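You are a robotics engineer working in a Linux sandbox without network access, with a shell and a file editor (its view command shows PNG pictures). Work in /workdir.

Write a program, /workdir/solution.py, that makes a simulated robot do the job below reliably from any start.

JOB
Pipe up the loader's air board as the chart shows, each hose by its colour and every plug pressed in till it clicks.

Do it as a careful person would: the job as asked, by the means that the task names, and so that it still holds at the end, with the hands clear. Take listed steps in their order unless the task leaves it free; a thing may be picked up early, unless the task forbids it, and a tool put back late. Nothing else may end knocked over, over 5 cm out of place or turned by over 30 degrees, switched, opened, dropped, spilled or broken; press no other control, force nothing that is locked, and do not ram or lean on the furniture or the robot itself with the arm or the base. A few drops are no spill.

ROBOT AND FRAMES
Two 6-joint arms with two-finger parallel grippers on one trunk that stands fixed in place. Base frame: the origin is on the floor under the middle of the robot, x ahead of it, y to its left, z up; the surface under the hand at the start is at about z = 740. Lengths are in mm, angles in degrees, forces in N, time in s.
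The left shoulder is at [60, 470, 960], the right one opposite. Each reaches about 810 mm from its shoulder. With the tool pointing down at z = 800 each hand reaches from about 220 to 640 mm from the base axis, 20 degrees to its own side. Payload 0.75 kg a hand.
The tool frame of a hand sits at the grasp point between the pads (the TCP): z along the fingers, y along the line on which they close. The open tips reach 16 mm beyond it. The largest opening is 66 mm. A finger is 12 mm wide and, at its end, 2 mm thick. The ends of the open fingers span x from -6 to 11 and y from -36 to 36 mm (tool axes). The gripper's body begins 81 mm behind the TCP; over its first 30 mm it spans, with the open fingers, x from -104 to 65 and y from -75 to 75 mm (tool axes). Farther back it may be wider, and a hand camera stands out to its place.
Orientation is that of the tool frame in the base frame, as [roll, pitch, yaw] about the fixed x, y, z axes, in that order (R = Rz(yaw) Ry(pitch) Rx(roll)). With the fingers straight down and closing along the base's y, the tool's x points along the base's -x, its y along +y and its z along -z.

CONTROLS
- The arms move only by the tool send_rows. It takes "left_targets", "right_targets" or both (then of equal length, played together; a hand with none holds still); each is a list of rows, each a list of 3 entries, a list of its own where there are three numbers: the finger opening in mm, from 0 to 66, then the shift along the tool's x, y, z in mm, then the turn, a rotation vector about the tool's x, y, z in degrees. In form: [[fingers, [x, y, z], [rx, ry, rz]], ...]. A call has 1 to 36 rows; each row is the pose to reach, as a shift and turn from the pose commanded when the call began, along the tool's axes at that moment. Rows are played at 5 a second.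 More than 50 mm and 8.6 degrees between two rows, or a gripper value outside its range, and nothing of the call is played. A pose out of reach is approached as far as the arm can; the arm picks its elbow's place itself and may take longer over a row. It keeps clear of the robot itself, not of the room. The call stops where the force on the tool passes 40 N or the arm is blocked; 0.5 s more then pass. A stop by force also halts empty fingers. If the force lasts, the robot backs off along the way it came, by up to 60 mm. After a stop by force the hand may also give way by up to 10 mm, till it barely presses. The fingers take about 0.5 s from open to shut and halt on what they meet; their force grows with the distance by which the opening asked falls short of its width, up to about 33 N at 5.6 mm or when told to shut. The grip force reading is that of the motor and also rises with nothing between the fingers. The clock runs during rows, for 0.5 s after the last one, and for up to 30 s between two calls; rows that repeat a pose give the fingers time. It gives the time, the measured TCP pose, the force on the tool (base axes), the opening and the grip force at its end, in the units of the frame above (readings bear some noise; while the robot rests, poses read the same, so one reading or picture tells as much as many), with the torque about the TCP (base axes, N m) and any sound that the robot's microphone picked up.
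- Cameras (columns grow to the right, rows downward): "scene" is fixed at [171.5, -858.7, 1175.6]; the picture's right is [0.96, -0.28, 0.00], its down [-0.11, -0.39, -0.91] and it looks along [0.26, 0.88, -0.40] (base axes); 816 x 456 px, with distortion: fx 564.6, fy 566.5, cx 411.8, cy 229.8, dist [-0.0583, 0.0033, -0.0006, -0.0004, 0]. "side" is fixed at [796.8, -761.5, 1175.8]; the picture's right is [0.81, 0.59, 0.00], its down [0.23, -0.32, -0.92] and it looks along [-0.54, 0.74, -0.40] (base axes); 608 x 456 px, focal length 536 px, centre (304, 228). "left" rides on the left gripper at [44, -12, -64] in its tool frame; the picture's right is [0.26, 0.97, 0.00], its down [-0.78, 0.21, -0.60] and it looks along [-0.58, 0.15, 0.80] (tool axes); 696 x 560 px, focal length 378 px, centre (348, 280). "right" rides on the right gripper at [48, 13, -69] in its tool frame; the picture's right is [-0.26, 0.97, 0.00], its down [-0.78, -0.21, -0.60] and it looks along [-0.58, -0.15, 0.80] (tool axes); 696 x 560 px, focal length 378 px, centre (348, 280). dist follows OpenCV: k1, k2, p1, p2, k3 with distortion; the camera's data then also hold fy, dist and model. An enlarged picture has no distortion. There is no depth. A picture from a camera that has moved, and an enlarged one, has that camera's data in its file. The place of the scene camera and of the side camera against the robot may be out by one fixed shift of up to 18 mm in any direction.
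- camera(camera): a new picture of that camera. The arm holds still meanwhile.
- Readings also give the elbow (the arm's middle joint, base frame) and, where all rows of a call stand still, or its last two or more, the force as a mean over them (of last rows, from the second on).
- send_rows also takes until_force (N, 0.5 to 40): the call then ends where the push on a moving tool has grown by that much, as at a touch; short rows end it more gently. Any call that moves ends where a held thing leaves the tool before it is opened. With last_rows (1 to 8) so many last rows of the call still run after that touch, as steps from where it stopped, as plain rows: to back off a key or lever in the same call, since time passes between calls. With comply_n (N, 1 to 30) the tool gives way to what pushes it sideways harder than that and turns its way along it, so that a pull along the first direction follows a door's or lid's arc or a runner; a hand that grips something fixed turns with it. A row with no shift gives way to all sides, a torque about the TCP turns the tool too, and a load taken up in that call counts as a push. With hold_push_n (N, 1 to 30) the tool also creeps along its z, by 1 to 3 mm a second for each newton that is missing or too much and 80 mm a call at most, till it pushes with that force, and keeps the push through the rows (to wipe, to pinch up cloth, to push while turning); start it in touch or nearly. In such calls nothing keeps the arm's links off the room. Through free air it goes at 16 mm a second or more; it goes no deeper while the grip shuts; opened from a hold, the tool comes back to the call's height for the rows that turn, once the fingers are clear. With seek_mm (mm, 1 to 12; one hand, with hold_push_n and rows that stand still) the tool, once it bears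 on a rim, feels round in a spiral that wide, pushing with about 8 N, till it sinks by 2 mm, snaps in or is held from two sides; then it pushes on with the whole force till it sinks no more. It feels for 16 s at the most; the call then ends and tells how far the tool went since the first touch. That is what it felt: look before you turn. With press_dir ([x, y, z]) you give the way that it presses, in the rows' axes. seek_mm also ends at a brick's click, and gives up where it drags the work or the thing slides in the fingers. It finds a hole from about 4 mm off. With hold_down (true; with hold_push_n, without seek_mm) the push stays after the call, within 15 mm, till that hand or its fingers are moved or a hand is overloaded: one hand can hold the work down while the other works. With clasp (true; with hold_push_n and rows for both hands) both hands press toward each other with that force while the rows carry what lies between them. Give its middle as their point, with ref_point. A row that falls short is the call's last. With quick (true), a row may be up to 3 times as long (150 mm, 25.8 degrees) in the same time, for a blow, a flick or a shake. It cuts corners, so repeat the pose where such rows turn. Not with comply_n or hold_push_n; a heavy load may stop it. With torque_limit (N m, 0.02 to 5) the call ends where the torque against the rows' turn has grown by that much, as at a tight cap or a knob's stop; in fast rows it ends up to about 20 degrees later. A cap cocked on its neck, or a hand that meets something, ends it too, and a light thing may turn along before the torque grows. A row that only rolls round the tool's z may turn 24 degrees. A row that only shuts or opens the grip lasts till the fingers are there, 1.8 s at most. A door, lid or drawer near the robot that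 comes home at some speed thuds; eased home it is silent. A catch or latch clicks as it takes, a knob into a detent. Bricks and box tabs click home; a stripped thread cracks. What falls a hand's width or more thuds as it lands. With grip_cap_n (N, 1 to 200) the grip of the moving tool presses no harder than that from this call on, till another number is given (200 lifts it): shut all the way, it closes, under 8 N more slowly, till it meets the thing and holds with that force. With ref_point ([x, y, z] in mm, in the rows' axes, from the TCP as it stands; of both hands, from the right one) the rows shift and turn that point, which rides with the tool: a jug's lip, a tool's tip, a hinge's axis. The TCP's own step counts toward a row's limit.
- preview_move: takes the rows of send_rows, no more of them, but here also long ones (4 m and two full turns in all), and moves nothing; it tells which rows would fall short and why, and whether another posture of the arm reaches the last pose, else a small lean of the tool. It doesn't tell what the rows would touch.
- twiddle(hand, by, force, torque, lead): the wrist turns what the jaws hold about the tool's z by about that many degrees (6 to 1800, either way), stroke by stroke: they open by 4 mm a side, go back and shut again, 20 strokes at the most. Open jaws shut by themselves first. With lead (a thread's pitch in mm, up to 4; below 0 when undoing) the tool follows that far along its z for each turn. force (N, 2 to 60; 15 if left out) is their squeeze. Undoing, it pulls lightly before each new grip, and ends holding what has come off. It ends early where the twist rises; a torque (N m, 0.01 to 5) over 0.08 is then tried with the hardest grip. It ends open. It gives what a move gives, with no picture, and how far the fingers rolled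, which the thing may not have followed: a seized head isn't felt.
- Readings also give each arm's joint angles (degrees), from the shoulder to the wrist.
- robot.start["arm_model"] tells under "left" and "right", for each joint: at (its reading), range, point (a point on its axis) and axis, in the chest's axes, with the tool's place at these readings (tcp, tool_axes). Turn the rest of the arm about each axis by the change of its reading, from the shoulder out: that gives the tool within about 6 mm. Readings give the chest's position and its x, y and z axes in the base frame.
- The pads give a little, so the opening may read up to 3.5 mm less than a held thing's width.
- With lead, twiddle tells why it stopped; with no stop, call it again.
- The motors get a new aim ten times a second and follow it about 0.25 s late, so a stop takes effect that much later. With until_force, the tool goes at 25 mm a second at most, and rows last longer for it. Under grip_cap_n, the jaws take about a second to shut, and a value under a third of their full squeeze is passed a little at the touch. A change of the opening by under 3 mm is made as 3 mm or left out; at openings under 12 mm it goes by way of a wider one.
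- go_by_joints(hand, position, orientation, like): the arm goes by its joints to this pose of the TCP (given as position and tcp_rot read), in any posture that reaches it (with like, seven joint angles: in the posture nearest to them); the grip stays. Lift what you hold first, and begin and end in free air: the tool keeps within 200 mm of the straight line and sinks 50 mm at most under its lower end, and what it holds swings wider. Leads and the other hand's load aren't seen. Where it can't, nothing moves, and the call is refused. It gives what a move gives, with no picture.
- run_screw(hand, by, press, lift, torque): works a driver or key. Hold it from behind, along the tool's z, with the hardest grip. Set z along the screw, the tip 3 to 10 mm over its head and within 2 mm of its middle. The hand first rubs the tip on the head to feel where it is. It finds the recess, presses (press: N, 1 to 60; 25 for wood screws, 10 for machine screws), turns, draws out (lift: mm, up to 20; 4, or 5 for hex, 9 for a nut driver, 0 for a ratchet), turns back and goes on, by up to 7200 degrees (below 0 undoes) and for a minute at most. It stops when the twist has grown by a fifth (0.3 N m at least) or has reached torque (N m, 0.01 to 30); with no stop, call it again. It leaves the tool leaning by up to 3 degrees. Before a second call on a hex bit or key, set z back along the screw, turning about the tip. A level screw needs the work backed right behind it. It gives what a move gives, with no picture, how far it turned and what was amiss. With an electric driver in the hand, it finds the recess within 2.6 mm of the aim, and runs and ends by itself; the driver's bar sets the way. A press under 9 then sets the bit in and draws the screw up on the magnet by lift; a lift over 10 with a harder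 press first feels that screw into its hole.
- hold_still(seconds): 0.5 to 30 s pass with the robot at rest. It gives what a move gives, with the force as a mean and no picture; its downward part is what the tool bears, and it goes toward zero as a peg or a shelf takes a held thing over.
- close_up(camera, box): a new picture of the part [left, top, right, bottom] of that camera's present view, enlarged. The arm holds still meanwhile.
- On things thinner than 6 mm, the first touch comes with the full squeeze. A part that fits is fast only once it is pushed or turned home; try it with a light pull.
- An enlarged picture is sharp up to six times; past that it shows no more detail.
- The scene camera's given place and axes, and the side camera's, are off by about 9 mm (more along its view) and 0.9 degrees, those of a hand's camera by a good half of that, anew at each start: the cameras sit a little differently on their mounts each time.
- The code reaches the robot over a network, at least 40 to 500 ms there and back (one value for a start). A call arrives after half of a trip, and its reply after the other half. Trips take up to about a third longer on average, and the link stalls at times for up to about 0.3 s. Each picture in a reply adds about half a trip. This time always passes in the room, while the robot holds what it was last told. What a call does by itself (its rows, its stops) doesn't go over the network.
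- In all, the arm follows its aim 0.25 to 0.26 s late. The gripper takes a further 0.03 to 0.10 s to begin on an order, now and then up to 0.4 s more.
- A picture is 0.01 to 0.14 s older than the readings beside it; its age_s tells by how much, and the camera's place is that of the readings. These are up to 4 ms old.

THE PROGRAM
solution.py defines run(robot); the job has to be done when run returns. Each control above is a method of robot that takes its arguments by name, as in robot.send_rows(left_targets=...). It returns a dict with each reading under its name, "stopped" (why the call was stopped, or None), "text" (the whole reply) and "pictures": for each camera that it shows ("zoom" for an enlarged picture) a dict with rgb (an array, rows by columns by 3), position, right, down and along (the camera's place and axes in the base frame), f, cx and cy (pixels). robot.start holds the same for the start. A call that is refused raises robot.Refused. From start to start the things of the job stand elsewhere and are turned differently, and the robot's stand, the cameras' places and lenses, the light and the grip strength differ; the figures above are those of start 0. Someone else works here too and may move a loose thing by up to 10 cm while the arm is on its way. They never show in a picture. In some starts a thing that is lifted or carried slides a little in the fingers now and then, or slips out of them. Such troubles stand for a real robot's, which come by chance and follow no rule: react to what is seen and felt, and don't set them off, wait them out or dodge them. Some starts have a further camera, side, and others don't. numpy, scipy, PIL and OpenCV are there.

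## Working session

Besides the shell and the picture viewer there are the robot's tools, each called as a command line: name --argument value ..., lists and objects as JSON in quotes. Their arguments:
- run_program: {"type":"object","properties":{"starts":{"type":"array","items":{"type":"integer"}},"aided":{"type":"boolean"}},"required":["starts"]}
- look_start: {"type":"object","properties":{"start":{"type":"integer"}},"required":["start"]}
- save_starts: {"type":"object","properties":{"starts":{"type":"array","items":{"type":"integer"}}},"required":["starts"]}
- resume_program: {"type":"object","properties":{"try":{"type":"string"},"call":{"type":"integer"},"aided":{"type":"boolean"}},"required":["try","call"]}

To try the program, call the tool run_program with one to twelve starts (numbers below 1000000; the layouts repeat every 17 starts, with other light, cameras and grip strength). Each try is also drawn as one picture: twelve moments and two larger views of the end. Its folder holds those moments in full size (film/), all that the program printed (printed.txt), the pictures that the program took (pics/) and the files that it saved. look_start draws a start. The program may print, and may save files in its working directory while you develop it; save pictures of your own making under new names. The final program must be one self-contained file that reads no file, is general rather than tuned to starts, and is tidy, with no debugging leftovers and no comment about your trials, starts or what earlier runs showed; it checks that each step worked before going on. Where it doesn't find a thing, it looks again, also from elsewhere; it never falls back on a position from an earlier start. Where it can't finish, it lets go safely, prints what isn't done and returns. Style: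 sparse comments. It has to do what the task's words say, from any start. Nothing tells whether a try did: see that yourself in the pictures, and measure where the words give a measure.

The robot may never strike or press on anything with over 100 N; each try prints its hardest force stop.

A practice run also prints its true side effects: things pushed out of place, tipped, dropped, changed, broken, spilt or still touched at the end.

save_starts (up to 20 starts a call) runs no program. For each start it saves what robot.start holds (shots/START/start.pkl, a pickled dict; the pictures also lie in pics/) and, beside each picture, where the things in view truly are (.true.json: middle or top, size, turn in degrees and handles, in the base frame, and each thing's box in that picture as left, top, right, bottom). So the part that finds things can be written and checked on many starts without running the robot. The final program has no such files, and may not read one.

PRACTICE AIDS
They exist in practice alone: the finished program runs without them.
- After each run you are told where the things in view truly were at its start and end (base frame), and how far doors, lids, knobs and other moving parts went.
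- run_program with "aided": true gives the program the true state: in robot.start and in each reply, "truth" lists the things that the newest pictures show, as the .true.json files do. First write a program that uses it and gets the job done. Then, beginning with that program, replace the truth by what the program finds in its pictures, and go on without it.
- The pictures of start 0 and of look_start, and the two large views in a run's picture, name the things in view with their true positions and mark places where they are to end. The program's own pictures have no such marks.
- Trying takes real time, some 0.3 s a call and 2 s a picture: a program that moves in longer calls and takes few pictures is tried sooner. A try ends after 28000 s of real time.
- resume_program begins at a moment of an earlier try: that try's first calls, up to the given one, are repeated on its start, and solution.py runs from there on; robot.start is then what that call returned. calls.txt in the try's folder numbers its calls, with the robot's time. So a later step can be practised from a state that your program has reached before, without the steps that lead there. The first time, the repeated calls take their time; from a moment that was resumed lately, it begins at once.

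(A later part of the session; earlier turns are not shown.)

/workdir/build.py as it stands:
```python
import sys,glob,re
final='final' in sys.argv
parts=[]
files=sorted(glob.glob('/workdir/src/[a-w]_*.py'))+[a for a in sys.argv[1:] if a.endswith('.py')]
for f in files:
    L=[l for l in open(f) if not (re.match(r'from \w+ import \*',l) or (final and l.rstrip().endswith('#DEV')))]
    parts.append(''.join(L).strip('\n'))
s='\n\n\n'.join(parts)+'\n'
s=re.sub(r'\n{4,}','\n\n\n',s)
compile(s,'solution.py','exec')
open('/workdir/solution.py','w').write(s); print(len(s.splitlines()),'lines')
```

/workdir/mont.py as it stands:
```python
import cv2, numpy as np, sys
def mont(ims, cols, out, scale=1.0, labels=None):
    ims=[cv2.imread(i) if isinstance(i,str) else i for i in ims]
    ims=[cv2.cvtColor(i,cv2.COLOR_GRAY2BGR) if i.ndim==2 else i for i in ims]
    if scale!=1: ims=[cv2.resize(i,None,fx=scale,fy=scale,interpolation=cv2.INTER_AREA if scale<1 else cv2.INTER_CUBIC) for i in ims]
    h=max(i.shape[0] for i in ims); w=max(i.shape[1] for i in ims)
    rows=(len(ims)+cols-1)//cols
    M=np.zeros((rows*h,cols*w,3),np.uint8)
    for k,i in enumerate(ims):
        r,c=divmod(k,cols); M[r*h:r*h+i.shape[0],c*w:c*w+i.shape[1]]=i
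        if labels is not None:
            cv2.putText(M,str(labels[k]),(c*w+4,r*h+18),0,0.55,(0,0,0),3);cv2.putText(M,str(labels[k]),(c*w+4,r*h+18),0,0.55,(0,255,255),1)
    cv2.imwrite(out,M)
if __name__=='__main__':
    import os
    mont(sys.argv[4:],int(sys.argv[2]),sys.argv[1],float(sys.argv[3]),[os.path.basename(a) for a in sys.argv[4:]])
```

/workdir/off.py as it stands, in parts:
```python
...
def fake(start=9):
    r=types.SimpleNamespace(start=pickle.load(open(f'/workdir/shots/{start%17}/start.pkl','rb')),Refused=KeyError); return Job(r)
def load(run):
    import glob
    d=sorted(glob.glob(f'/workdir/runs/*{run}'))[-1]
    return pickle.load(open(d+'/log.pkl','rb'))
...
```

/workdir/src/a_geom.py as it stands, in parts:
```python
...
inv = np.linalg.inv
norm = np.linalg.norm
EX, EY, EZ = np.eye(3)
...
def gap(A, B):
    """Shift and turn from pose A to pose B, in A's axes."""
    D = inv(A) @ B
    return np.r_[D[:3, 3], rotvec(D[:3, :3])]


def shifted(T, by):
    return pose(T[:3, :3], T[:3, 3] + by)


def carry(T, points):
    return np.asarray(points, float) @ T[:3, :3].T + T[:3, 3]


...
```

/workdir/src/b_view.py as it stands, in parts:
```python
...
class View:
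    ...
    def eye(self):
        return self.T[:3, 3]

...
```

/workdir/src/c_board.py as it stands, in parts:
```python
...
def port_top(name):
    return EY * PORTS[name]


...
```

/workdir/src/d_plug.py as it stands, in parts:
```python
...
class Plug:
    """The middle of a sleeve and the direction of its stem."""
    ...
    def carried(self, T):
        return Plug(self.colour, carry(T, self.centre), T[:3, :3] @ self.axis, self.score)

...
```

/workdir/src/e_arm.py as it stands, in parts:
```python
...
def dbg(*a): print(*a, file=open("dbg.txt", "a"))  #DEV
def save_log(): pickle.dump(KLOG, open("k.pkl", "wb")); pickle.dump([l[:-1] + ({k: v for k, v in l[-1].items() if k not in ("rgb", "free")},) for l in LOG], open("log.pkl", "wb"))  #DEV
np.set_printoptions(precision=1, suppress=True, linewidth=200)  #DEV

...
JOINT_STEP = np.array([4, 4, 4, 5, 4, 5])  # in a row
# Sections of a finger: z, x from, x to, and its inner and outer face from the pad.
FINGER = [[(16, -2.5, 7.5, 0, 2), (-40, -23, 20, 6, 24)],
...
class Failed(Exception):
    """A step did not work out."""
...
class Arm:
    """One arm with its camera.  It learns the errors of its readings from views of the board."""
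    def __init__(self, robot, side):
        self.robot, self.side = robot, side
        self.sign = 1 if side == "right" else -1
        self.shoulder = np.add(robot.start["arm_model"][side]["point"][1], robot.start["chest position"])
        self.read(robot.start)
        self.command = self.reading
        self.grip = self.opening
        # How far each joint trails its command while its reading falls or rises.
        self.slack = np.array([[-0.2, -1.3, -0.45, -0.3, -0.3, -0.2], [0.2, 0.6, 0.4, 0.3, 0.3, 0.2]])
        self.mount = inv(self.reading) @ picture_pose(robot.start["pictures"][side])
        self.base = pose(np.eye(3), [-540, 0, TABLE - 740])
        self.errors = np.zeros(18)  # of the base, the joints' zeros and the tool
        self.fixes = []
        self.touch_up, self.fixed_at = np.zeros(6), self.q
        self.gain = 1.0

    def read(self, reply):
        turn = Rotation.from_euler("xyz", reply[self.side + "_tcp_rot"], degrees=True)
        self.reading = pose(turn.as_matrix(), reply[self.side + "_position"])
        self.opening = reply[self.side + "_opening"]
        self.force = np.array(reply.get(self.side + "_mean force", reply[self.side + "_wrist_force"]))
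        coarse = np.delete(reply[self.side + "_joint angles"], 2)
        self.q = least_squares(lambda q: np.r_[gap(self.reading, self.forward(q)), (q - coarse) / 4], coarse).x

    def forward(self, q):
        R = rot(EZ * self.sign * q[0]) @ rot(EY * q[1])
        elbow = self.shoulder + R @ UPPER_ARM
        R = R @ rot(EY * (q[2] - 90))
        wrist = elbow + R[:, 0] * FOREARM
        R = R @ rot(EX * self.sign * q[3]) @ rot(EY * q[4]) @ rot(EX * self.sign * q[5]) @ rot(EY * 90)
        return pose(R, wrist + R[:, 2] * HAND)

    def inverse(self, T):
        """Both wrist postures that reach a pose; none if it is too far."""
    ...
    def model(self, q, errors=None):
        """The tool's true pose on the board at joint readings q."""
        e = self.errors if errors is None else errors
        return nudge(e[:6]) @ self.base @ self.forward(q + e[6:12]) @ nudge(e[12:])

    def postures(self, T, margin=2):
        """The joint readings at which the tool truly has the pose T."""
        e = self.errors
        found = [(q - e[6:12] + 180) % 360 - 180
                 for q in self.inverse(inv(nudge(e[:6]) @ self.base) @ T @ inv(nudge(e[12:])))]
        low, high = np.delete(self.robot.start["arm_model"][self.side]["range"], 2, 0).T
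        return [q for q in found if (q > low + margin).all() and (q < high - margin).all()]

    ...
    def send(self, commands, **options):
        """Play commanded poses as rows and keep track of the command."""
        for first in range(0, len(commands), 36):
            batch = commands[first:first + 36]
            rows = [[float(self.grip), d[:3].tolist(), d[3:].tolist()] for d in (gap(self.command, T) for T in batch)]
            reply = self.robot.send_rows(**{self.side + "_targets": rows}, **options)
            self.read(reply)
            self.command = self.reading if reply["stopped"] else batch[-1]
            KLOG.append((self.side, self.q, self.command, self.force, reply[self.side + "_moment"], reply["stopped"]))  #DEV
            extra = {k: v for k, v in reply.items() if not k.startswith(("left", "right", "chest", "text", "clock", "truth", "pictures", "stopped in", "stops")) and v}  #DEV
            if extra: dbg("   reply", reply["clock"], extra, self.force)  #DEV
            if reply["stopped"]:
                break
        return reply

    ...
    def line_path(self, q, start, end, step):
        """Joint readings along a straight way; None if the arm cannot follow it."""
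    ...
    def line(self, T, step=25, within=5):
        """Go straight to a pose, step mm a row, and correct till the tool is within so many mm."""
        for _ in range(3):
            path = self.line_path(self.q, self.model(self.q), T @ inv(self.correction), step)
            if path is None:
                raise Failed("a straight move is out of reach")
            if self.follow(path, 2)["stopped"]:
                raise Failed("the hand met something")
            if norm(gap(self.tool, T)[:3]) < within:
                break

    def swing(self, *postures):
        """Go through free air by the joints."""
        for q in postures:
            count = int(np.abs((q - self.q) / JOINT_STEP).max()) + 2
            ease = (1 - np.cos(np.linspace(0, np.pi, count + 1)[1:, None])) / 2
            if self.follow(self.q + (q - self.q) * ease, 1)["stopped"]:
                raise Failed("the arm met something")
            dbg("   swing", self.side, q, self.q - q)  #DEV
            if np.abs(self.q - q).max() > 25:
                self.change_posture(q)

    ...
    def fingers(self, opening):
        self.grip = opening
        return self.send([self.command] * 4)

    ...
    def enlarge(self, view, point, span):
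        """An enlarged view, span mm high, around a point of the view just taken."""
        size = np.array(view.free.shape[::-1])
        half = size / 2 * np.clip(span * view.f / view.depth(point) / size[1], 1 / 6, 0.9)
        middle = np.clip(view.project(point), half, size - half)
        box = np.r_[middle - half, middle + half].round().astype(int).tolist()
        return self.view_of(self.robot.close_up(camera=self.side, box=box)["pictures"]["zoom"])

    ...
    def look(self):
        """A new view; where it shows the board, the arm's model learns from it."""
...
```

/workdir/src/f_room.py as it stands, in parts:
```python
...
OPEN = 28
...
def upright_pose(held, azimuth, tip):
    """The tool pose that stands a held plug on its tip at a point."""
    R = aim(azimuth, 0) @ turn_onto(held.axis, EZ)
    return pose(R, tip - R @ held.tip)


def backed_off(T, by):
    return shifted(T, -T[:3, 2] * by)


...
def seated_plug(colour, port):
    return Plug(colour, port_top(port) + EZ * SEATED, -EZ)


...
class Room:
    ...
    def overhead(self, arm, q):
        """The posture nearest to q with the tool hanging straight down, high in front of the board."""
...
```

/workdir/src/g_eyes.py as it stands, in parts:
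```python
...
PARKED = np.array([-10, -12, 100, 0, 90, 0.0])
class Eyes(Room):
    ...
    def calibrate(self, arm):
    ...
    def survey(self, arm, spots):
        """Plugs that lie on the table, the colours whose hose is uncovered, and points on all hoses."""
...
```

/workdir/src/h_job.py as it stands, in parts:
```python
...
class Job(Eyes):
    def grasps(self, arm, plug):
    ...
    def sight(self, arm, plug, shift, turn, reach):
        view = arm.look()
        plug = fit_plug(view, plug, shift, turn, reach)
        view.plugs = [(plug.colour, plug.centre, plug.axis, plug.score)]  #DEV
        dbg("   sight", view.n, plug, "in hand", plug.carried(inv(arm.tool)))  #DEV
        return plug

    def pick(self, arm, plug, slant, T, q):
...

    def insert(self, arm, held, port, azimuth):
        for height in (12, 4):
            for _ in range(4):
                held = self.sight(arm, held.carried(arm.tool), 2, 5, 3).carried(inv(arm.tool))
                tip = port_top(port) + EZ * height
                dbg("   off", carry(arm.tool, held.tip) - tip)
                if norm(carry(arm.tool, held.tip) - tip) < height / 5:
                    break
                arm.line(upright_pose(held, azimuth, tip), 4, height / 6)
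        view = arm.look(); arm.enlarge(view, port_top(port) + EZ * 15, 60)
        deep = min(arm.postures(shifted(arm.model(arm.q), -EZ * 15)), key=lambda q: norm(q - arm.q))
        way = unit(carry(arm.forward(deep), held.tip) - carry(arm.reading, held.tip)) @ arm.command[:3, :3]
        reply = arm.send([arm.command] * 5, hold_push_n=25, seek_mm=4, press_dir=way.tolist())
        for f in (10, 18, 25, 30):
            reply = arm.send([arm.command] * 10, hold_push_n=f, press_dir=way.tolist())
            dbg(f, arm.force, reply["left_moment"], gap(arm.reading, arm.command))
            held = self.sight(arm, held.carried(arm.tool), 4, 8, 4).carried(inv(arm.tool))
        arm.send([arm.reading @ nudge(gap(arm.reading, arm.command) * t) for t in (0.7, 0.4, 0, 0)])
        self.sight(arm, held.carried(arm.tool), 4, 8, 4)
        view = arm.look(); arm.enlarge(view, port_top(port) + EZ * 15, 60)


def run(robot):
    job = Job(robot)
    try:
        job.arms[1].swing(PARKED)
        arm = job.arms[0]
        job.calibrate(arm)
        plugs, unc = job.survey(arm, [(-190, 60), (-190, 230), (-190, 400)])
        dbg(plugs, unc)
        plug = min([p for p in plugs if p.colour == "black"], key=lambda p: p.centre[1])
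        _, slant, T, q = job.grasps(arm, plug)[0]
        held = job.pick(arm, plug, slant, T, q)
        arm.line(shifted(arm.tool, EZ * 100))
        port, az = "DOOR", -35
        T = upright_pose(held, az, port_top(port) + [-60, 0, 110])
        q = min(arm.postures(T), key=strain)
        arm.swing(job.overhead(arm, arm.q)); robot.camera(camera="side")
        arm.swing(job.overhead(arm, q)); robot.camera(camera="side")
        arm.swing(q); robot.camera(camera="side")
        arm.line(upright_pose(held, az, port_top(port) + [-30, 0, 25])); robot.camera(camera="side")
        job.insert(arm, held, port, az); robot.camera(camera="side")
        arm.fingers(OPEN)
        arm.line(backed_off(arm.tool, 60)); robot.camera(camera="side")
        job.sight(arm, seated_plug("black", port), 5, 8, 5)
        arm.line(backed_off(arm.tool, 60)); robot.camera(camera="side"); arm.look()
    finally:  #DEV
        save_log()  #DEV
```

View /workdir/tmp/k.png

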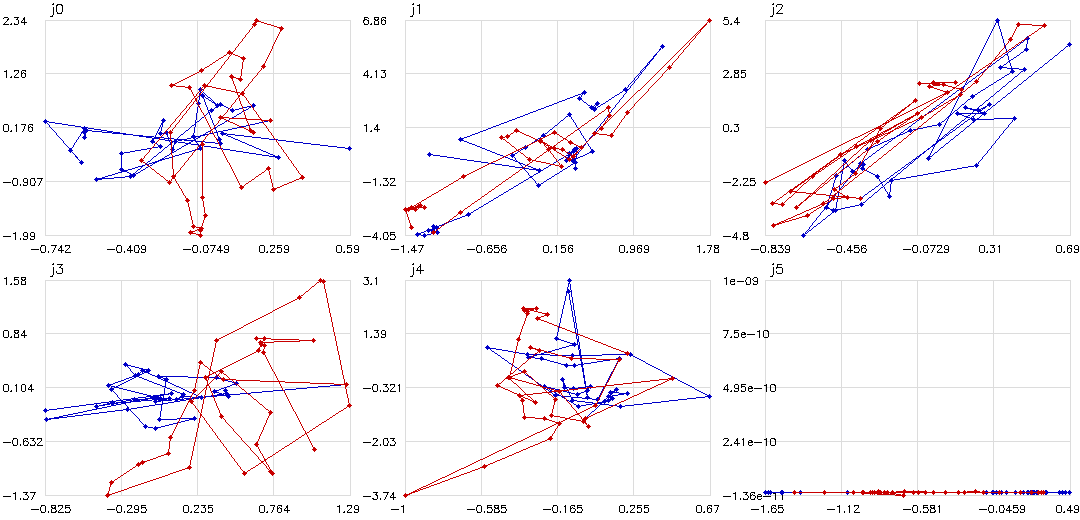

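```bash
cd /workdir && cat runs/014_start1/dbg.txt | cut -c1-200; python3 - <<'EOF'
from off import *
j=fake(); a=j.arms[0]
K=pickle.load(open('/workdir/runs/014_start1/k.pkl','rb'))
S=[i for i,k in enumerate(K) if k[5]]
for s in S:
  for side,q,C,F,M,st in K[s-7:s+2]:
    print(a.forward(q)[:3,3],C[:3,3]-a.forward(q)[:3,3],((min(a.inverse(C),key=lambda p:norm(p-q))-q)*100).astype(int),F,M,bool(st))
EOF
```

```text
   swing right [-10. -12. 100.   0.  90.   0.] [-0.8 -0.2 -0.2  1.1  0.4 -0.7]
   swing left [ 12.7  -6.2 110.2   0.   75.9   2.7] [-0.5 -0.5  0.1  1.1 -0.2 -0.3]
   swing left [ -1.2  31.7 126.5 -17.9 -28.9   8.5] [ 0.8  0.2 -0.   0.  -0.   1.2]
   reply 23.1 {'stopped': 'stopped in row 3 (left hand): the force on the tool passed its limit at 40 N (the readings are from after the stop); the commanded pose is now the measured one'} [-26.8   1.
   follow 52.2 3 [ 0 -1 -1 -1  1  1] [ -41   12   -2 -144   27   65] [-1.   2.7 -2. ]
   swing left [ 12.7  -6.2 110.2   0.   75.9  52.7] [ 0.2 -0.3  0.3 -0.4 -0.4 -0.6]
   swing left [ 18.6  36.2 114.4 -92.9  40.9 140.3] [-0.1 -0.2  0.5 -0.3  0.3  0.3]
   reply 71.7 {'stopped': 'stopped in row 3 (left hand): the force on the tool passed its limit at 40 N (the readings are from after the stop); the commanded pose is now the measured one'} [-31.2   2.
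   follow 99.7 3 [ 0 -1 -1  1  1 -1] [  0  47  22 -77  16 154] [-0.9  1.1 -3.3]
[529.8 443.2 775.8] [-3.8  5.5 -5. ] [ -74   44   40  -24  -17 -107] [3.9 0.4 5.2] [0.15, 0.37, -0.03] False
[528.2 443.3 770.6] [-2.2  5.4 -3.8] [ -58   39   20   43   -7 -140] [ 0.7 -1.2  5.9] [0.12, 0.33, 0.12] False
[526.9 443.1 766.2] [-0.9  5.5 -3.4] [ -63   51    3   42  -32 -162] [-2.8 -0.5  6.4] [0.1, 0.36, 0.07] False
[526.3 443.5 762.3] [-0.3  5.2 -3.5] [ -56   58  -10   44  -25 -165] [-4.   0.6  7.3] [0.16, 0.34, -0.09] False
[525.  443.5 757.5] [ 1.   5.2 -2.7] [ -57   55  -32   35  -11 -153] [-6.4  0.5  7.8] [0.11, 0.38, -0.04] False
[525.1 443.2 755.6] [ 0.9  5.5 -4.8] [ -56   87  -47   50   -7 -161] [-12.1   0.7  12.5] [0.04, 0.39, -0.03] False
[526.8 443.3 755.3] [-0.8  5.4 -8.5] [ -55  127  -52   36   17 -153] [-20.7   1.4  20.9] [0.05, 0.46, -0.08] False
[528.7 444.1 755.4] [-0.3 -0.1 -0.1] [ 2  0  6  6 -5 -4] [-26.8   1.8  27.1] [-0.05, 0.03, 0.02] True
[530.1 444.2 755.9] [ 2.3 -0.2 -0.6] [  2  31 -49  -3   5  19] [-11.4   0.3   4.4] [-0.08, -0.3, 0.03] False
[527.4 452.3 772.9] [-1.  -1.9 -5.6] [ 15  71 -25  21 -35 -17] [-2.5  0.4  5.5] [0.19, -0.07, 0.2] False
[526.  452.1 767.5] [ 0.4 -1.7 -4.2] [  7  62 -38   4 -34 -11] [-7.9  2.9  6.7] [0.07, -0.01, 0.15] False
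[525.1 452.4 762.3] [ 1.3 -2.  -3. ] [ 11  54 -48   2 -23   0] [-10.1   2.8   7.1] [0.11, -0.05, 0.15] False
[525.8 452.1 759.6] [ 0.6 -1.7 -4.3] [ 12  72 -42 -15 -15  30] [-11.    3.8   7.5] [-0.01, 0.0, 0.1] False
[525.9 451.7 756.8] [ 0.5 -1.3 -5.5] [  6  90 -49 -17 -20  22] [-12.9   4.2  11. ] [-0.3, 0.26, -0.07] False
[526.3 451.6 756.5] [ 0.1 -1.2 -9.2] [ -5 135 -62 -36 -56  29] [-19.6   3.6  18.9] [-0.34, 0.27, -0.09] False
[526.7 451.6 756.2] [ -0.3  -1.2 -12.9] [ -18  178  -79  -38 -100   14] [-25.5   3.2  26.8] [-0.35, 0.4, -0.14] False
[530.  450.1 756.4] [-0.3 -0.1 -0.1] [3 0 3 4 2 0] [-31.2   2.8  28.4] [-0.16, 0.14, -0.17] True
[531.4 449.7 756.6] [ 2.3  0.3 -0.3] [-11  28 -54  17   4 -24] [-10.4   2.5   4.3] [0.27, -0.17, 0.07] False
```

```bash
cd /workdir && python3 - <<'EOF'
p='src/e_arm.py'; s=open(p).read()
s=s.replace('''# Sections of a finger''','''STIFFNESS = np.array([3.0, 4.8, 4.0, 2.5, 2.4, 1.0])  # N m for each degree
# Sections of a finger''')
s=s.replace('''    def swing(''','''    def press(self, T, point, forces):
        """Aim at a pose and bend each soft joint so far that a point of the tool bears straight down."""
        path = self.line_path(self.q, self.model(self.q), T @ inv(self.correction), 25)
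        if path is None:
            raise Failed("the push is out of reach")
        q = path[-1]
        heights = [carry(self.model(p), point)[2] / 1000 for p in [q, *(q + 0.1 * np.eye(6))]]
        give = (heights[0] - np.array(heights[1:])) / np.radians(0.1) / STIFFNESS
        lead = self.slack.mean(0) + np.ptp(self.slack, axis=0) / 2 * np.tanh((q - self.q) / 0.15)
        return self.send([self.forward(q + lead + give * force) for force in forces])

    def swing(''')
s=s.replace('''            if norm(gap(self.tool, T)[:3]) < within:''','''            if norm(gap(self.tool, T)[:3]) < within:''')
open(p,'w').write(s)
p='src/h_job.py'; s=open(p).read()
a=s.index('    def insert('); b=s.index('def run(')
s=s[:a]+'''    def insert(self, arm, held, port, azimuth):
        top = port_top(port)
        held = self.sight(arm, held.carried(arm.tool), 2, 5, 3).carried(inv(arm.tool))
        T = upright_pose(held, azimuth, top + EZ * 12)
        arm.line(T, 5)
        for _ in range(14):
            held = self.sight(arm, held.carried(arm.tool), 2, 5, 3).carried(inv(arm.tool))
            tip = carry(arm.tool, held.tip) - top
            dbg("   tip", tip, arm.force)
            if tip[2] < -4:
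                break
            drop = min(5, tip[2] - 2) if tip[2] > 3 else 0.5 if tip[2] > 0.5 and norm(tip[:2]) > 0.7 else 3
            arm.line(shifted(T, top + EZ * (tip[2] - drop) - carry(T, held.tip)), 1.5)
        for f in (0, 5, 10, 15, 20, 25):
            home = shifted(T, top + EZ * max(-13, tip[2] - 3) - carry(T, held.tip))
            reply = arm.press(home, held.centre, [max(0, f - 2.5), f, f, f, f])
            held = self.sight(arm, held.carried(arm.tool), 2, 5, 3).carried(inv(arm.tool))
            tip = carry(arm.tool, held.tip) - top
            dbg("   press", f, tip, arm.force)
        view = arm.look(); arm.enlarge(view, port_top(port) + EZ * 15, 60)
        arm.press(arm.tool, held.centre, [20, 15, 10, 5, 0, 0, 0]); dbg(arm.force)


'''+s[b:]
s=s.replace('robot.camera(camera="side")\n        arm.swing','pass\n        arm.swing')
open(p,'w').write(s)
EOF
python3 build.py
```

```text
1055 lines
```

run_program --starts '[9]'

```text
start 9: the program ran to its end; ended at 174 s after 94 calls; force stops 0; side effects: none; picture: runs/015_start9/film.png
truly, at the start (base frame, mm): blue air hose middle [284.0, 75.0, 746.0]; blue hose plug middle [352.0, 146.0, 747.0], turned -73.0 degrees; blue hose plug middle [388.0, 81.0, 748.0], turned -62.0 degrees; black air hose middle [338.0, 416.0, 744.0]; black hose plug middle [432.0, 466.0, 747.0], turned -89.0 degrees; black hose plug middle [433.0, 370.0, 747.0], turned -89.0 degrees; red air hose middle [328.0, -142.0, 749.0]; red hose plug middle [413.0, -92.0, 747.0], turned -79.0 degrees; red hose plug middle [431.0, -186.0, 747.0], turned -80.0 degrees; green air hose middle [257.0, -202.0, 744.0]; green hose plug middle [362.0, -192.0, 747.0], turned -112.0 degrees; green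 hose plug middle [327.0, -281.0, 747.0], turned -112.0 degrees; yellow air hose middle [303.0, 66.0, 744.0]; yellow hose plug middle [409.0, 102.0, 747.0], turned -100.0 degrees; yellow hose plug middle [377.0, -21.0, 747.0], turned -115.0 degrees
truly, at the end (base frame, mm): blue air hose middle [284.0, 75.0, 746.0]; blue hose plug middle [352.0, 146.0, 747.0], turned -73.0 degrees; blue hose plug middle [388.0, 81.0, 748.0], turned -62.0 degrees; black air hose middle [504.0, 170.0, 875.0]; black hose plug middle [477.0, 170.0, 764.0], turned 58.0 degrees; black hose plug middle [535.0, 224.0, 809.0], turned 53.0 degrees; red air hose middle [328.0, -142.0, 749.0]; red hose plug middle [413.0, -92.0, 747.0], turned -79.0 degrees; red hose plug middle [431.0, -186.0, 747.0], turned -80.0 degrees; green air hose middle [257.0, -202.0, 744.0]; green hose plug middle [362.0, -192.0, 747.0], turned -112.0 degrees; green hose plug middle [327.0, -281.0, 747.0], turned -112.0 degrees; yellow air hose middle [303.0, 66.0, 744.0]; yellow hose plug middle [409.0, 102.0, 747.0], turned -100.0 degrees; yellow hose plug middle [377.0, -21.0, 747.0], turned -115.0 degrees; hose chart middle [776.0, 156.0, 873.0], turned -97.0 degrees
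```

```bash
cd /workdir; sed -n '/^gripped/,$p' runs/015_start9/dbg.txt | grep -v 'look\|swing' | cut -c1-220
```

```text
gripped 13.6
   sight 13 <black [-103.9  321.3  -43.8] [100   1  -1] 0.91> in hand <black [ 4.4  0.1 11.8] [83  1 56] 0.91>
   follow 111.0 5 [-1 -1 -1  1 -1 -1] [ -16   -1  -36  308  -47 -290] [0.1 0.8 0.3]
   follow 136.5 4 [-1  1 -1  1  1 -1] [ -22    5  -62 -193  -80  181] [ 1.8 -0.1  0.3]
   sight 14 <black [-28.2 174.2  52.5] [  -2   -1 -100] 0.87> in hand <black [ 4.5  0.1 12. ] [83  0 55] 0.87>
   follow 139.4 7 [-1  1 -1  1  1 -1] [ 35   0   3 -52 -24  44] [-2.4 -2.8 -1.1]
   sight 15 <black [ -2.4 172.1  38. ] [   0    0 -100] 0.86> in hand <black [ 4.5  0.1 12. ] [83  0 55] 0.86>
   tip [-2.4 -2.7 11. ] [-12.5   4.    4.6]
   follow 141.7 5 [-1  1 -1  1  1 -1] [ 26 -34  -1  71  -1 -68] [ 0.4 -1.8  3.5]
   sight 16 <black [  0.2 173.4  36.6] [   2    0 -100] 0.88> in hand <black [ 4.5  0.1 11.9] [83  0 56] 0.88>
   tip [ 0.7 -1.6  9.6] [-2.1 -0.2  5.3]
   follow 143.8 4 [-1  1  0 -1  1  1] [  0  -2   6   8  13 -28] [-0.1 -0.   0.3]
   sight 17 <black [ -0.2 174.7  31.7] [   1    1 -100] 0.87> in hand <black [ 4.5  0.  12. ] [83  1 55] 0.87>
   tip [-0.  -0.1  4.7] [-3.1  0.6  5.2]
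   follow 145.4 2 [ 0  1 -1  1  1 -1] [-12  11  -2 -25  17   4] [ 0.3  0.5 -0.5]
   sight 18 <black [ -0.  175.5  28.3] [   0    1 -100] 0.87> in hand <black [ 4.5  0.1 12. ] [83  0 55] 0.87>
   tip [0.1 0.6 1.3] [-5.2  0.8  5.4]
   follow 147.3 3 [ 1  1 -1  1  1 -1] [  9   0  10  21  13 -11] [-0.7 -0.6 -0.1]
   sight 19 <black [ -0.7 174.3  25.3] [   0    0 -100] 0.87> in hand <black [ 4.5  0.1 12. ] [83  0 55] 0.87>
   tip [-0.7 -0.7 -1.7] [-4.7  2.6  6. ]
   follow 149.2 3 [-1  1 -1  1  1 -1] [ -1 -32  10 -11 -13  33] [-0.1  0.2  2. ]
   sight 20 <black [  0.1 175.1  24.4] [   0    0 -100] 0.90> in hand <black [ 4.5  0.1 12. ] [84  0 55] 0.90>
   tip [ 0.1  0.1 -2.6] [-10.9   3.6   7.7]
   follow 150.9 2 [ 0  1 -1  1  1 -1] [  1 -15  -1  22  27 -41] [ 0.8 -0.6  2.4]
   sight 21 <black [  0.8 174.4  23.9] [  -1    2 -100] 0.88> in hand <black [ 4.6  0.1 11.9] [85  0 53] 0.88>
   tip [ 0.5 -0.2 -3.1] [-10.7   4.   11.7]
   follow 152.5 2 [ 0  1 -1 -1 -1  1] [-12 -25   4 -73   9  55] [ 0.2 -0.1  2.1]
   sight 22 <black [  0.7 174.4  23. ] [  -2    2 -100] 0.88> in hand <black [ 4.6  0.1 11.9] [85  0 52] 0.88>
   tip [ 0.1 -0.  -4. ] [-12.9   4.1   9.6]
   follow 154.2 2 [ 1  1 -1  1  0 -1] [-12   3  -5 -61   4  57] [ 0.2  0.2 -0.1]
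   sight 23 <black [  0.9 174.5  19.9] [  -3    2 -100] 0.89> in hand <black [ 4.5  0.1 11.9] [85  0 52] 0.89>
   tip [ 0.2  0.1 -7.1] [-10.7   5.   11.7]
   sight 24 <black [  1.3 174.4  19.7] [  -4    3 -100] 0.91> in hand <black [ 4.6  0.1 11.7] [86  0 51] 0.91>
   press 0 [ 0.2  0.1 -7.3] [-10.2   5.5  14.2]
   sight 25 <black [  1.5 173.9  19.5] [  -6    5 -100] 0.92> in hand <black [ 4.6  0.1 11.5] [88  0 48] 0.92>
   press 5 [-0.1  0.2 -7.5] [-13.8   7.   17.5]
   sight 26 <black [  1.8 173.9  19.4] [  -7    5 -100] 0.91> in hand <black [ 4.6  0.1 11.5] [88  0 47] 0.91>
   press 10 [-0.1  0.3 -7.5] [-12.1   4.6  20.6]
   sight 27 <black [  1.8 173.7  19.1] [  -7    6 -100] 0.91> in hand <black [ 4.6  0.1 11.4] [88  0 47] 0.91>
   press 15 [-0.2  0.3 -7.7] [-7.9  3.7 23.6]
   sight 28 <black [  1.8 173.8  19. ] [  -8    6 -100] 0.92> in hand <black [ 4.6  0.1 11.4] [89  0 46] 0.92>
   press 20 [-0.3  0.5 -7.8] [-1.3 -0.9 26.4]
   sight 29 <black [  1.8 173.9  18.9] [  -7    6 -100] 0.90> in hand <black [ 4.4  0.1 11.3] [88  0 47] 0.90>
   press 25 [-0.1  0.5 -8. ] [ 3.4 -1.1 29.5]
[2.6 0.2 0.7]
   follow 171.3 3 [-1 -1  1 -1  1  1] [ 19  -8 -33 -34 -67  55] [ 0.3 -1.5  0.5]
   sight 32 <black [  0.7 174.   12.1] [   1    3 -100] 0.44> in hand <black [10.8  1.1 73.8] [83  3 55] 0.44>
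   follow 173.4 3 [-1 -1  1 -1 -1  1] [ 10  -3  16  95  -9 -78] [-0.4  0.8 -0.5]
```

```bash
cd /workdir && python3 - <<'EOF'
p='src/e_arm.py'; s=open(p).read()
s=s.replace('''        low, high = np.delete(self.robot.start["arm_model"][self.side]["range"], 2, 0).T
        return [q for q in found if (q > low + margin).all() and (q < high - margin).all()]''','''        return [q for q in found if (q > self.low + margin).all() and (q < self.high - margin).all()]''')
s=s.replace('''        self.read(robot.start)
''','''        self.low, self.high = np.delete(robot.start["arm_model"][side]["range"], 2, 0).T
        self.read(robot.start)
''')
s=s.replace('''np.set_printoptions(precision=1''','''class Counted:  #DEV
    n = 0  #DEV
    def __init__(self, r): self.r, self.start, self.Refused = r, r.start, r.Refused  #DEV
    def __getattr__(self, k):  #DEV
        def call(**kw):  #DEV
            Counted.n += 1; return getattr(self.r, k)(**kw)  #DEV
        return call  #DEV
def checkpoint(job, *extra):  #DEV
    strip = lambda o: {k: v for k, v in o.__dict__.items() if k not in ("robot", "arms")}  #DEV
    pickle.dump((strip(job), [strip(a) for a in job.arms], extra), open(f"cp{Counted.n}.pkl", "wb")); dbg("checkpoint", Counted.n)  #DEV
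def restore(job):  #DEV
    if "arm_model" in job.robot.start and job.robot.start["clock"] == 0: return None  #DEV
    d, arms, extra = pickle.load(open(open("/workdir/resume.txt").read().strip(), "rb")); job.__dict__.update(d); job.arms = []  #DEV
    for a in arms: job.arms.append(Arm.__new__(Arm)); job.arms[-1].__dict__.update(a, robot=job.robot)  #DEV
    return extra  #DEV
np.set_printoptions(precision=1''')
s=s.replace('''            if extra: dbg(''','''            if "click" in reply["text"] or "sound" in reply["text"]: extra["T"] = [l for l in reply["text"].split("\\n") if "click" in l or "sound" in l]  #DEV
            if extra: dbg(''')
open(p,'w').write(s)
p='src/h_job.py'; s=open(p).read()
a=s.index('    def insert(')
s=s[:a]+'''    def insert(self, arm, held, port, azimuth):
        top = port_top(port)
        held = self.sight(arm, held.carried(arm.tool), 2, 5, 3).carried(inv(arm.tool))
        T = upright_pose(held, azimuth, top + EZ * 12)
        arm.line(T, 5)
        for _ in range(14):
            held = self.sight(arm, held.carried(arm.tool), 2, 5, 3).carried(inv(arm.tool))
            tip = carry(arm.tool, held.tip) - top
            dbg("   tip", tip, arm.force)
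            if tip[2] < -1:
                break
            drop = min(5, tip[2] - 2) if tip[2] > 3 else 0.5 if tip[2] > 0.5 and norm(tip[:2]) > 0.7 else 3
            arm.line(shifted(T, top + EZ * (tip[2] - drop) - carry(T, held.tip)), 1.5)
        for f in (2, 4, 6, 10, 15, 20, 25, 28, 31):
            home = shifted(T, top + EZ * (27 + max(-13, tip[2] - 2)) - carry(T, held.centre))
            reply = arm.press(home, held.centre, [max(0, f - 2), f, f, f, f])
            held = self.sight(arm, held.carried(arm.tool), 2, 5, 3).carried(inv(arm.tool))
            tip = carry(arm.tool, held.tip) - top
            dbg("   press", f, tip, arm.force)
        view = arm.look(); arm.enlarge(view, port_top(port) + EZ * 15, 60)
        arm.press(arm.tool, held.centre, [20, 15, 10, 5, 0, 0, 0]); dbg(arm.force)


def run(robot):
    robot = Counted(robot)  #DEV
    job = Job.__new__(Job); job.robot = robot; extra = restore(job)
    port, az = "DOOR", -35
    try:
        if extra is None:
            job = Job(robot)
            job.arms[1].swing(PARKED)
            arm = job.arms[0]
            job.calibrate(arm)
            plugs, unc = job.survey(arm, [(-190, 230), (-190, 400)])
            plug = min([p for p in plugs if p.colour == "black"], key=lambda p: p.centre[1])
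            _, slant, T, q = job.grasps(arm, plug)[0]
            held = job.pick(arm, plug, slant, T, q)
            arm.line(shifted(arm.tool, EZ * 100))
            T = upright_pose(held, az, port_top(port) + [-60, 0, 110])
            q = min(arm.postures(T), key=strain)
            arm.swing(job.overhead(arm, arm.q), job.overhead(arm, q), q)
            arm.line(upright_pose(held, az, port_top(port) + [-30, 0, 25]))
            checkpoint(job, held.centre, held.axis)
        else:
            arm, held = job.arms[0], Plug("black", *extra)
        dbg("insert")
        job.insert(arm, held, port, az); robot.camera(camera="side")
        arm.fingers(OPEN)
        arm.line(backed_off(arm.tool, 60)); robot.camera(camera="side")
        job.sight(arm, seated_plug("black", port), 5, 8, 5)
    finally:  #DEV
        save_log()  #DEV
'''
open(p,'w').write(s)
EOF
python3 build.py
```

```text
1074 lines
```

run_program --starts '[9]'

```text
start 9: the program ran to its end; ended at 167 s after 87 calls; force stops 0; side effects: none; picture: runs/016_start9/film.png
truly, at the start (base frame, mm): blue air hose middle [284.0, 75.0, 746.0]; blue hose plug middle [352.0, 146.0, 747.0], turned -73.0 degrees; blue hose plug middle [388.0, 81.0, 748.0], turned -62.0 degrees; black air hose middle [338.0, 416.0, 744.0]; black hose plug middle [432.0, 466.0, 747.0], turned -89.0 degrees; black hose plug middle [433.0, 370.0, 747.0], turned -89.0 degrees; red air hose middle [328.0, -142.0, 749.0]; red hose plug middle [413.0, -92.0, 747.0], turned -79.0 degrees; red hose plug middle [431.0, -186.0, 747.0], turned -80.0 degrees; green air hose middle [257.0, -202.0, 744.0]; green hose plug middle [362.0, -192.0, 747.0], turned -112.0 degrees; green hose plug middle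 [327.0, -281.0, 747.0], turned -112.0 degrees; yellow air hose middle [303.0, 66.0, 744.0]; yellow hose plug middle [409.0, 102.0, 747.0], turned -100.0 degrees; yellow hose plug middle [377.0, -21.0, 747.0], turned -115.0 degrees
truly, at the end (base frame, mm): blue air hose middle [284.0, 75.0, 746.0]; blue hose plug middle [352.0, 146.0, 747.0], turned -73.0 degrees; blue hose plug middle [388.0, 81.0, 748.0], turned -62.0 degrees; black air hose middle [499.0, 177.0, 875.0]; black hose plug middle [476.0, 169.0, 764.0], turned 56.0 degrees; black hose plug middle [534.0, 225.0, 804.0], turned 55.0 degrees; red air hose middle [328.0, -142.0, 749.0]; red hose plug middle [413.0, -92.0, 747.0], turned -79.0 degrees; red hose plug middle [431.0, -186.0, 747.0], turned -80.0 degrees; green air hose middle [257.0, -202.0, 744.0]; green hose plug middle [362.0, -192.0, 747.0], turned -112.0 degrees; green hose plug middle [327.0, -281.0, 747.0], turned -112.0 degrees; yellow air hose middle [303.0, 66.0, 744.0]; yellow hose plug middle [409.0, 102.0, 747.0], turned -100.0 degrees; yellow hose plug middle [377.0, -21.0, 747.0], turned -115.0 degrees; hose chart middle [776.0, 156.0, 873.0], turned -97.0 degrees
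```

```bash
cd /workdir; sed -n '/^checkpoint/,$p' runs/016_start9/dbg.txt | grep -v 'look\|swing\|follow' | cut -c1-220 | sed 's/in hand <black//'
```

```text
checkpoint 50
insert
   sight 13 <black [-32.4 173.9  50.1] [  -2    0 -100] 0.89>  [ 4.9  0.1 12.6] [84  0 54] 0.89>
   sight 14 <black [ -0.6 174.2  39.9] [  -1    0 -100] 0.89>  [ 4.9  0.1 12.7] [84  0 54] 0.89>
   tip [-0.8 -0.7 12.9] [-12.4   5.    4.4]
   sight 15 <black [  0.3 174.2  36. ] [   1   -1 -100] 0.85>  [ 4.9  0.  12.5] [84  1 55] 0.85>
   tip [ 0.6 -0.9  9. ] [-7.2  2.9  6.2]
   sight 16 <black [ -0.4 175.   29.5] [  -1    0 -100] 0.87>  [ 4.9  0.1 12.7] [84  0 54] 0.87>
   tip [-0.6  0.1  2.5] [2.2 0.1 4. ]
   sight 17 <black [  1.1 173.6  27.6] [   0    0 -100] 0.88>  [ 4.9  0.1 12.7] [84  0 54] 0.88>
   tip [ 1.2 -1.4  0.6] [-8.9  4.2  5.9]
   sight 18 <black [ -0.4 175.3  25.5] [  -1    0 -100] 0.87>  [ 4.9  0.1 12.7] [85  0 53] 0.87>
   tip [-0.7  0.4 -1.5] [11.7 -3.8 -9.8]
   sight 19 <black [ -0.3 175.1  24.2] [   1    0 -100] 0.88>  [ 4.9  0.1 12.7] [84  0 54] 0.88>
   press 2 [-0.1  0.  -2.8] [-5.5  1.   8.7]
   sight 20 <black [ -0.1 175.1  23.1] [   1   -1 -100] 0.88>  [ 4.9  0.1 12.7] [84  0 55] 0.88>
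   press 4 [ 0.2 -0.1 -3.9] [-6.3  2.6 10.7]
   sight 21 <black [ -0.2 175.1  20.4] [   1    1 -100] 0.89>  [ 4.9  0.1 12.7] [84  0 54] 0.89>
   press 6 [-0.   0.2 -6.6] [-5.1  1.4  9.9]
   sight 22 <black [ -0.  175.1  19.3] [   1    0 -100] 0.89>  [ 4.9  0.1 12.7] [84  0 54] 0.89>
   press 10 [ 0.2  0.1 -7.7] [ 0.8 -1.6 13.6]
   sight 23 <black [ -0.1 175.   18.6] [   1    0 -100] 0.89>  [ 4.9  0.1 12.7] [84  0 54] 0.89>
   press 15 [ 0.1  0.  -8.4] [-1.  -1.5 19.4]
   sight 24 <black [ -0.3 175.1  18.3] [   1    0 -100] 0.90>  [ 4.8  0.1 12.7] [84  0 55] 0.90>
   press 20 [ 0.   0.1 -8.7] [ 5.9 -3.6 20.4]
   reply 156.9 {'heard': 'snap'} [10.1 -4.9 19.6]
   sight 25 <black [ -0.8 175.7  14. ] [   4   -2 -100] 0.84>  [ 4.3  0.1 13.2] [82  1 58] 0.84>
   press 25 [  0.2   0.2 -13. ] [10.1 -4.9 19.6]
   sight 26 <black [ -1.9 176.3  13.7] [ 15  -8 -98] 0.80>  [ 5.1  0.1 12.4] [73  2 68] 0.80>
   press 28 [  2.3  -0.9 -12.9] [13.7 -7.6 24.4]
   sight 27 <black [ -1.8 176.4  13.7] [ 18 -10 -98] 0.77>  [ 5.1  0.1 12.4] [71  2 71] 0.77>
   press 31 [  3.2  -1.4 -12.7] [ 7.8 -3.8 28.6]
[ 2.6 -0.  -1.7]
   sight 30 <black [ -0.5 175.1  14.2] [   6   -3 -100] 0.86>  [ 6.2  1.5 73. ] [80  1 60] 0.86>
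```

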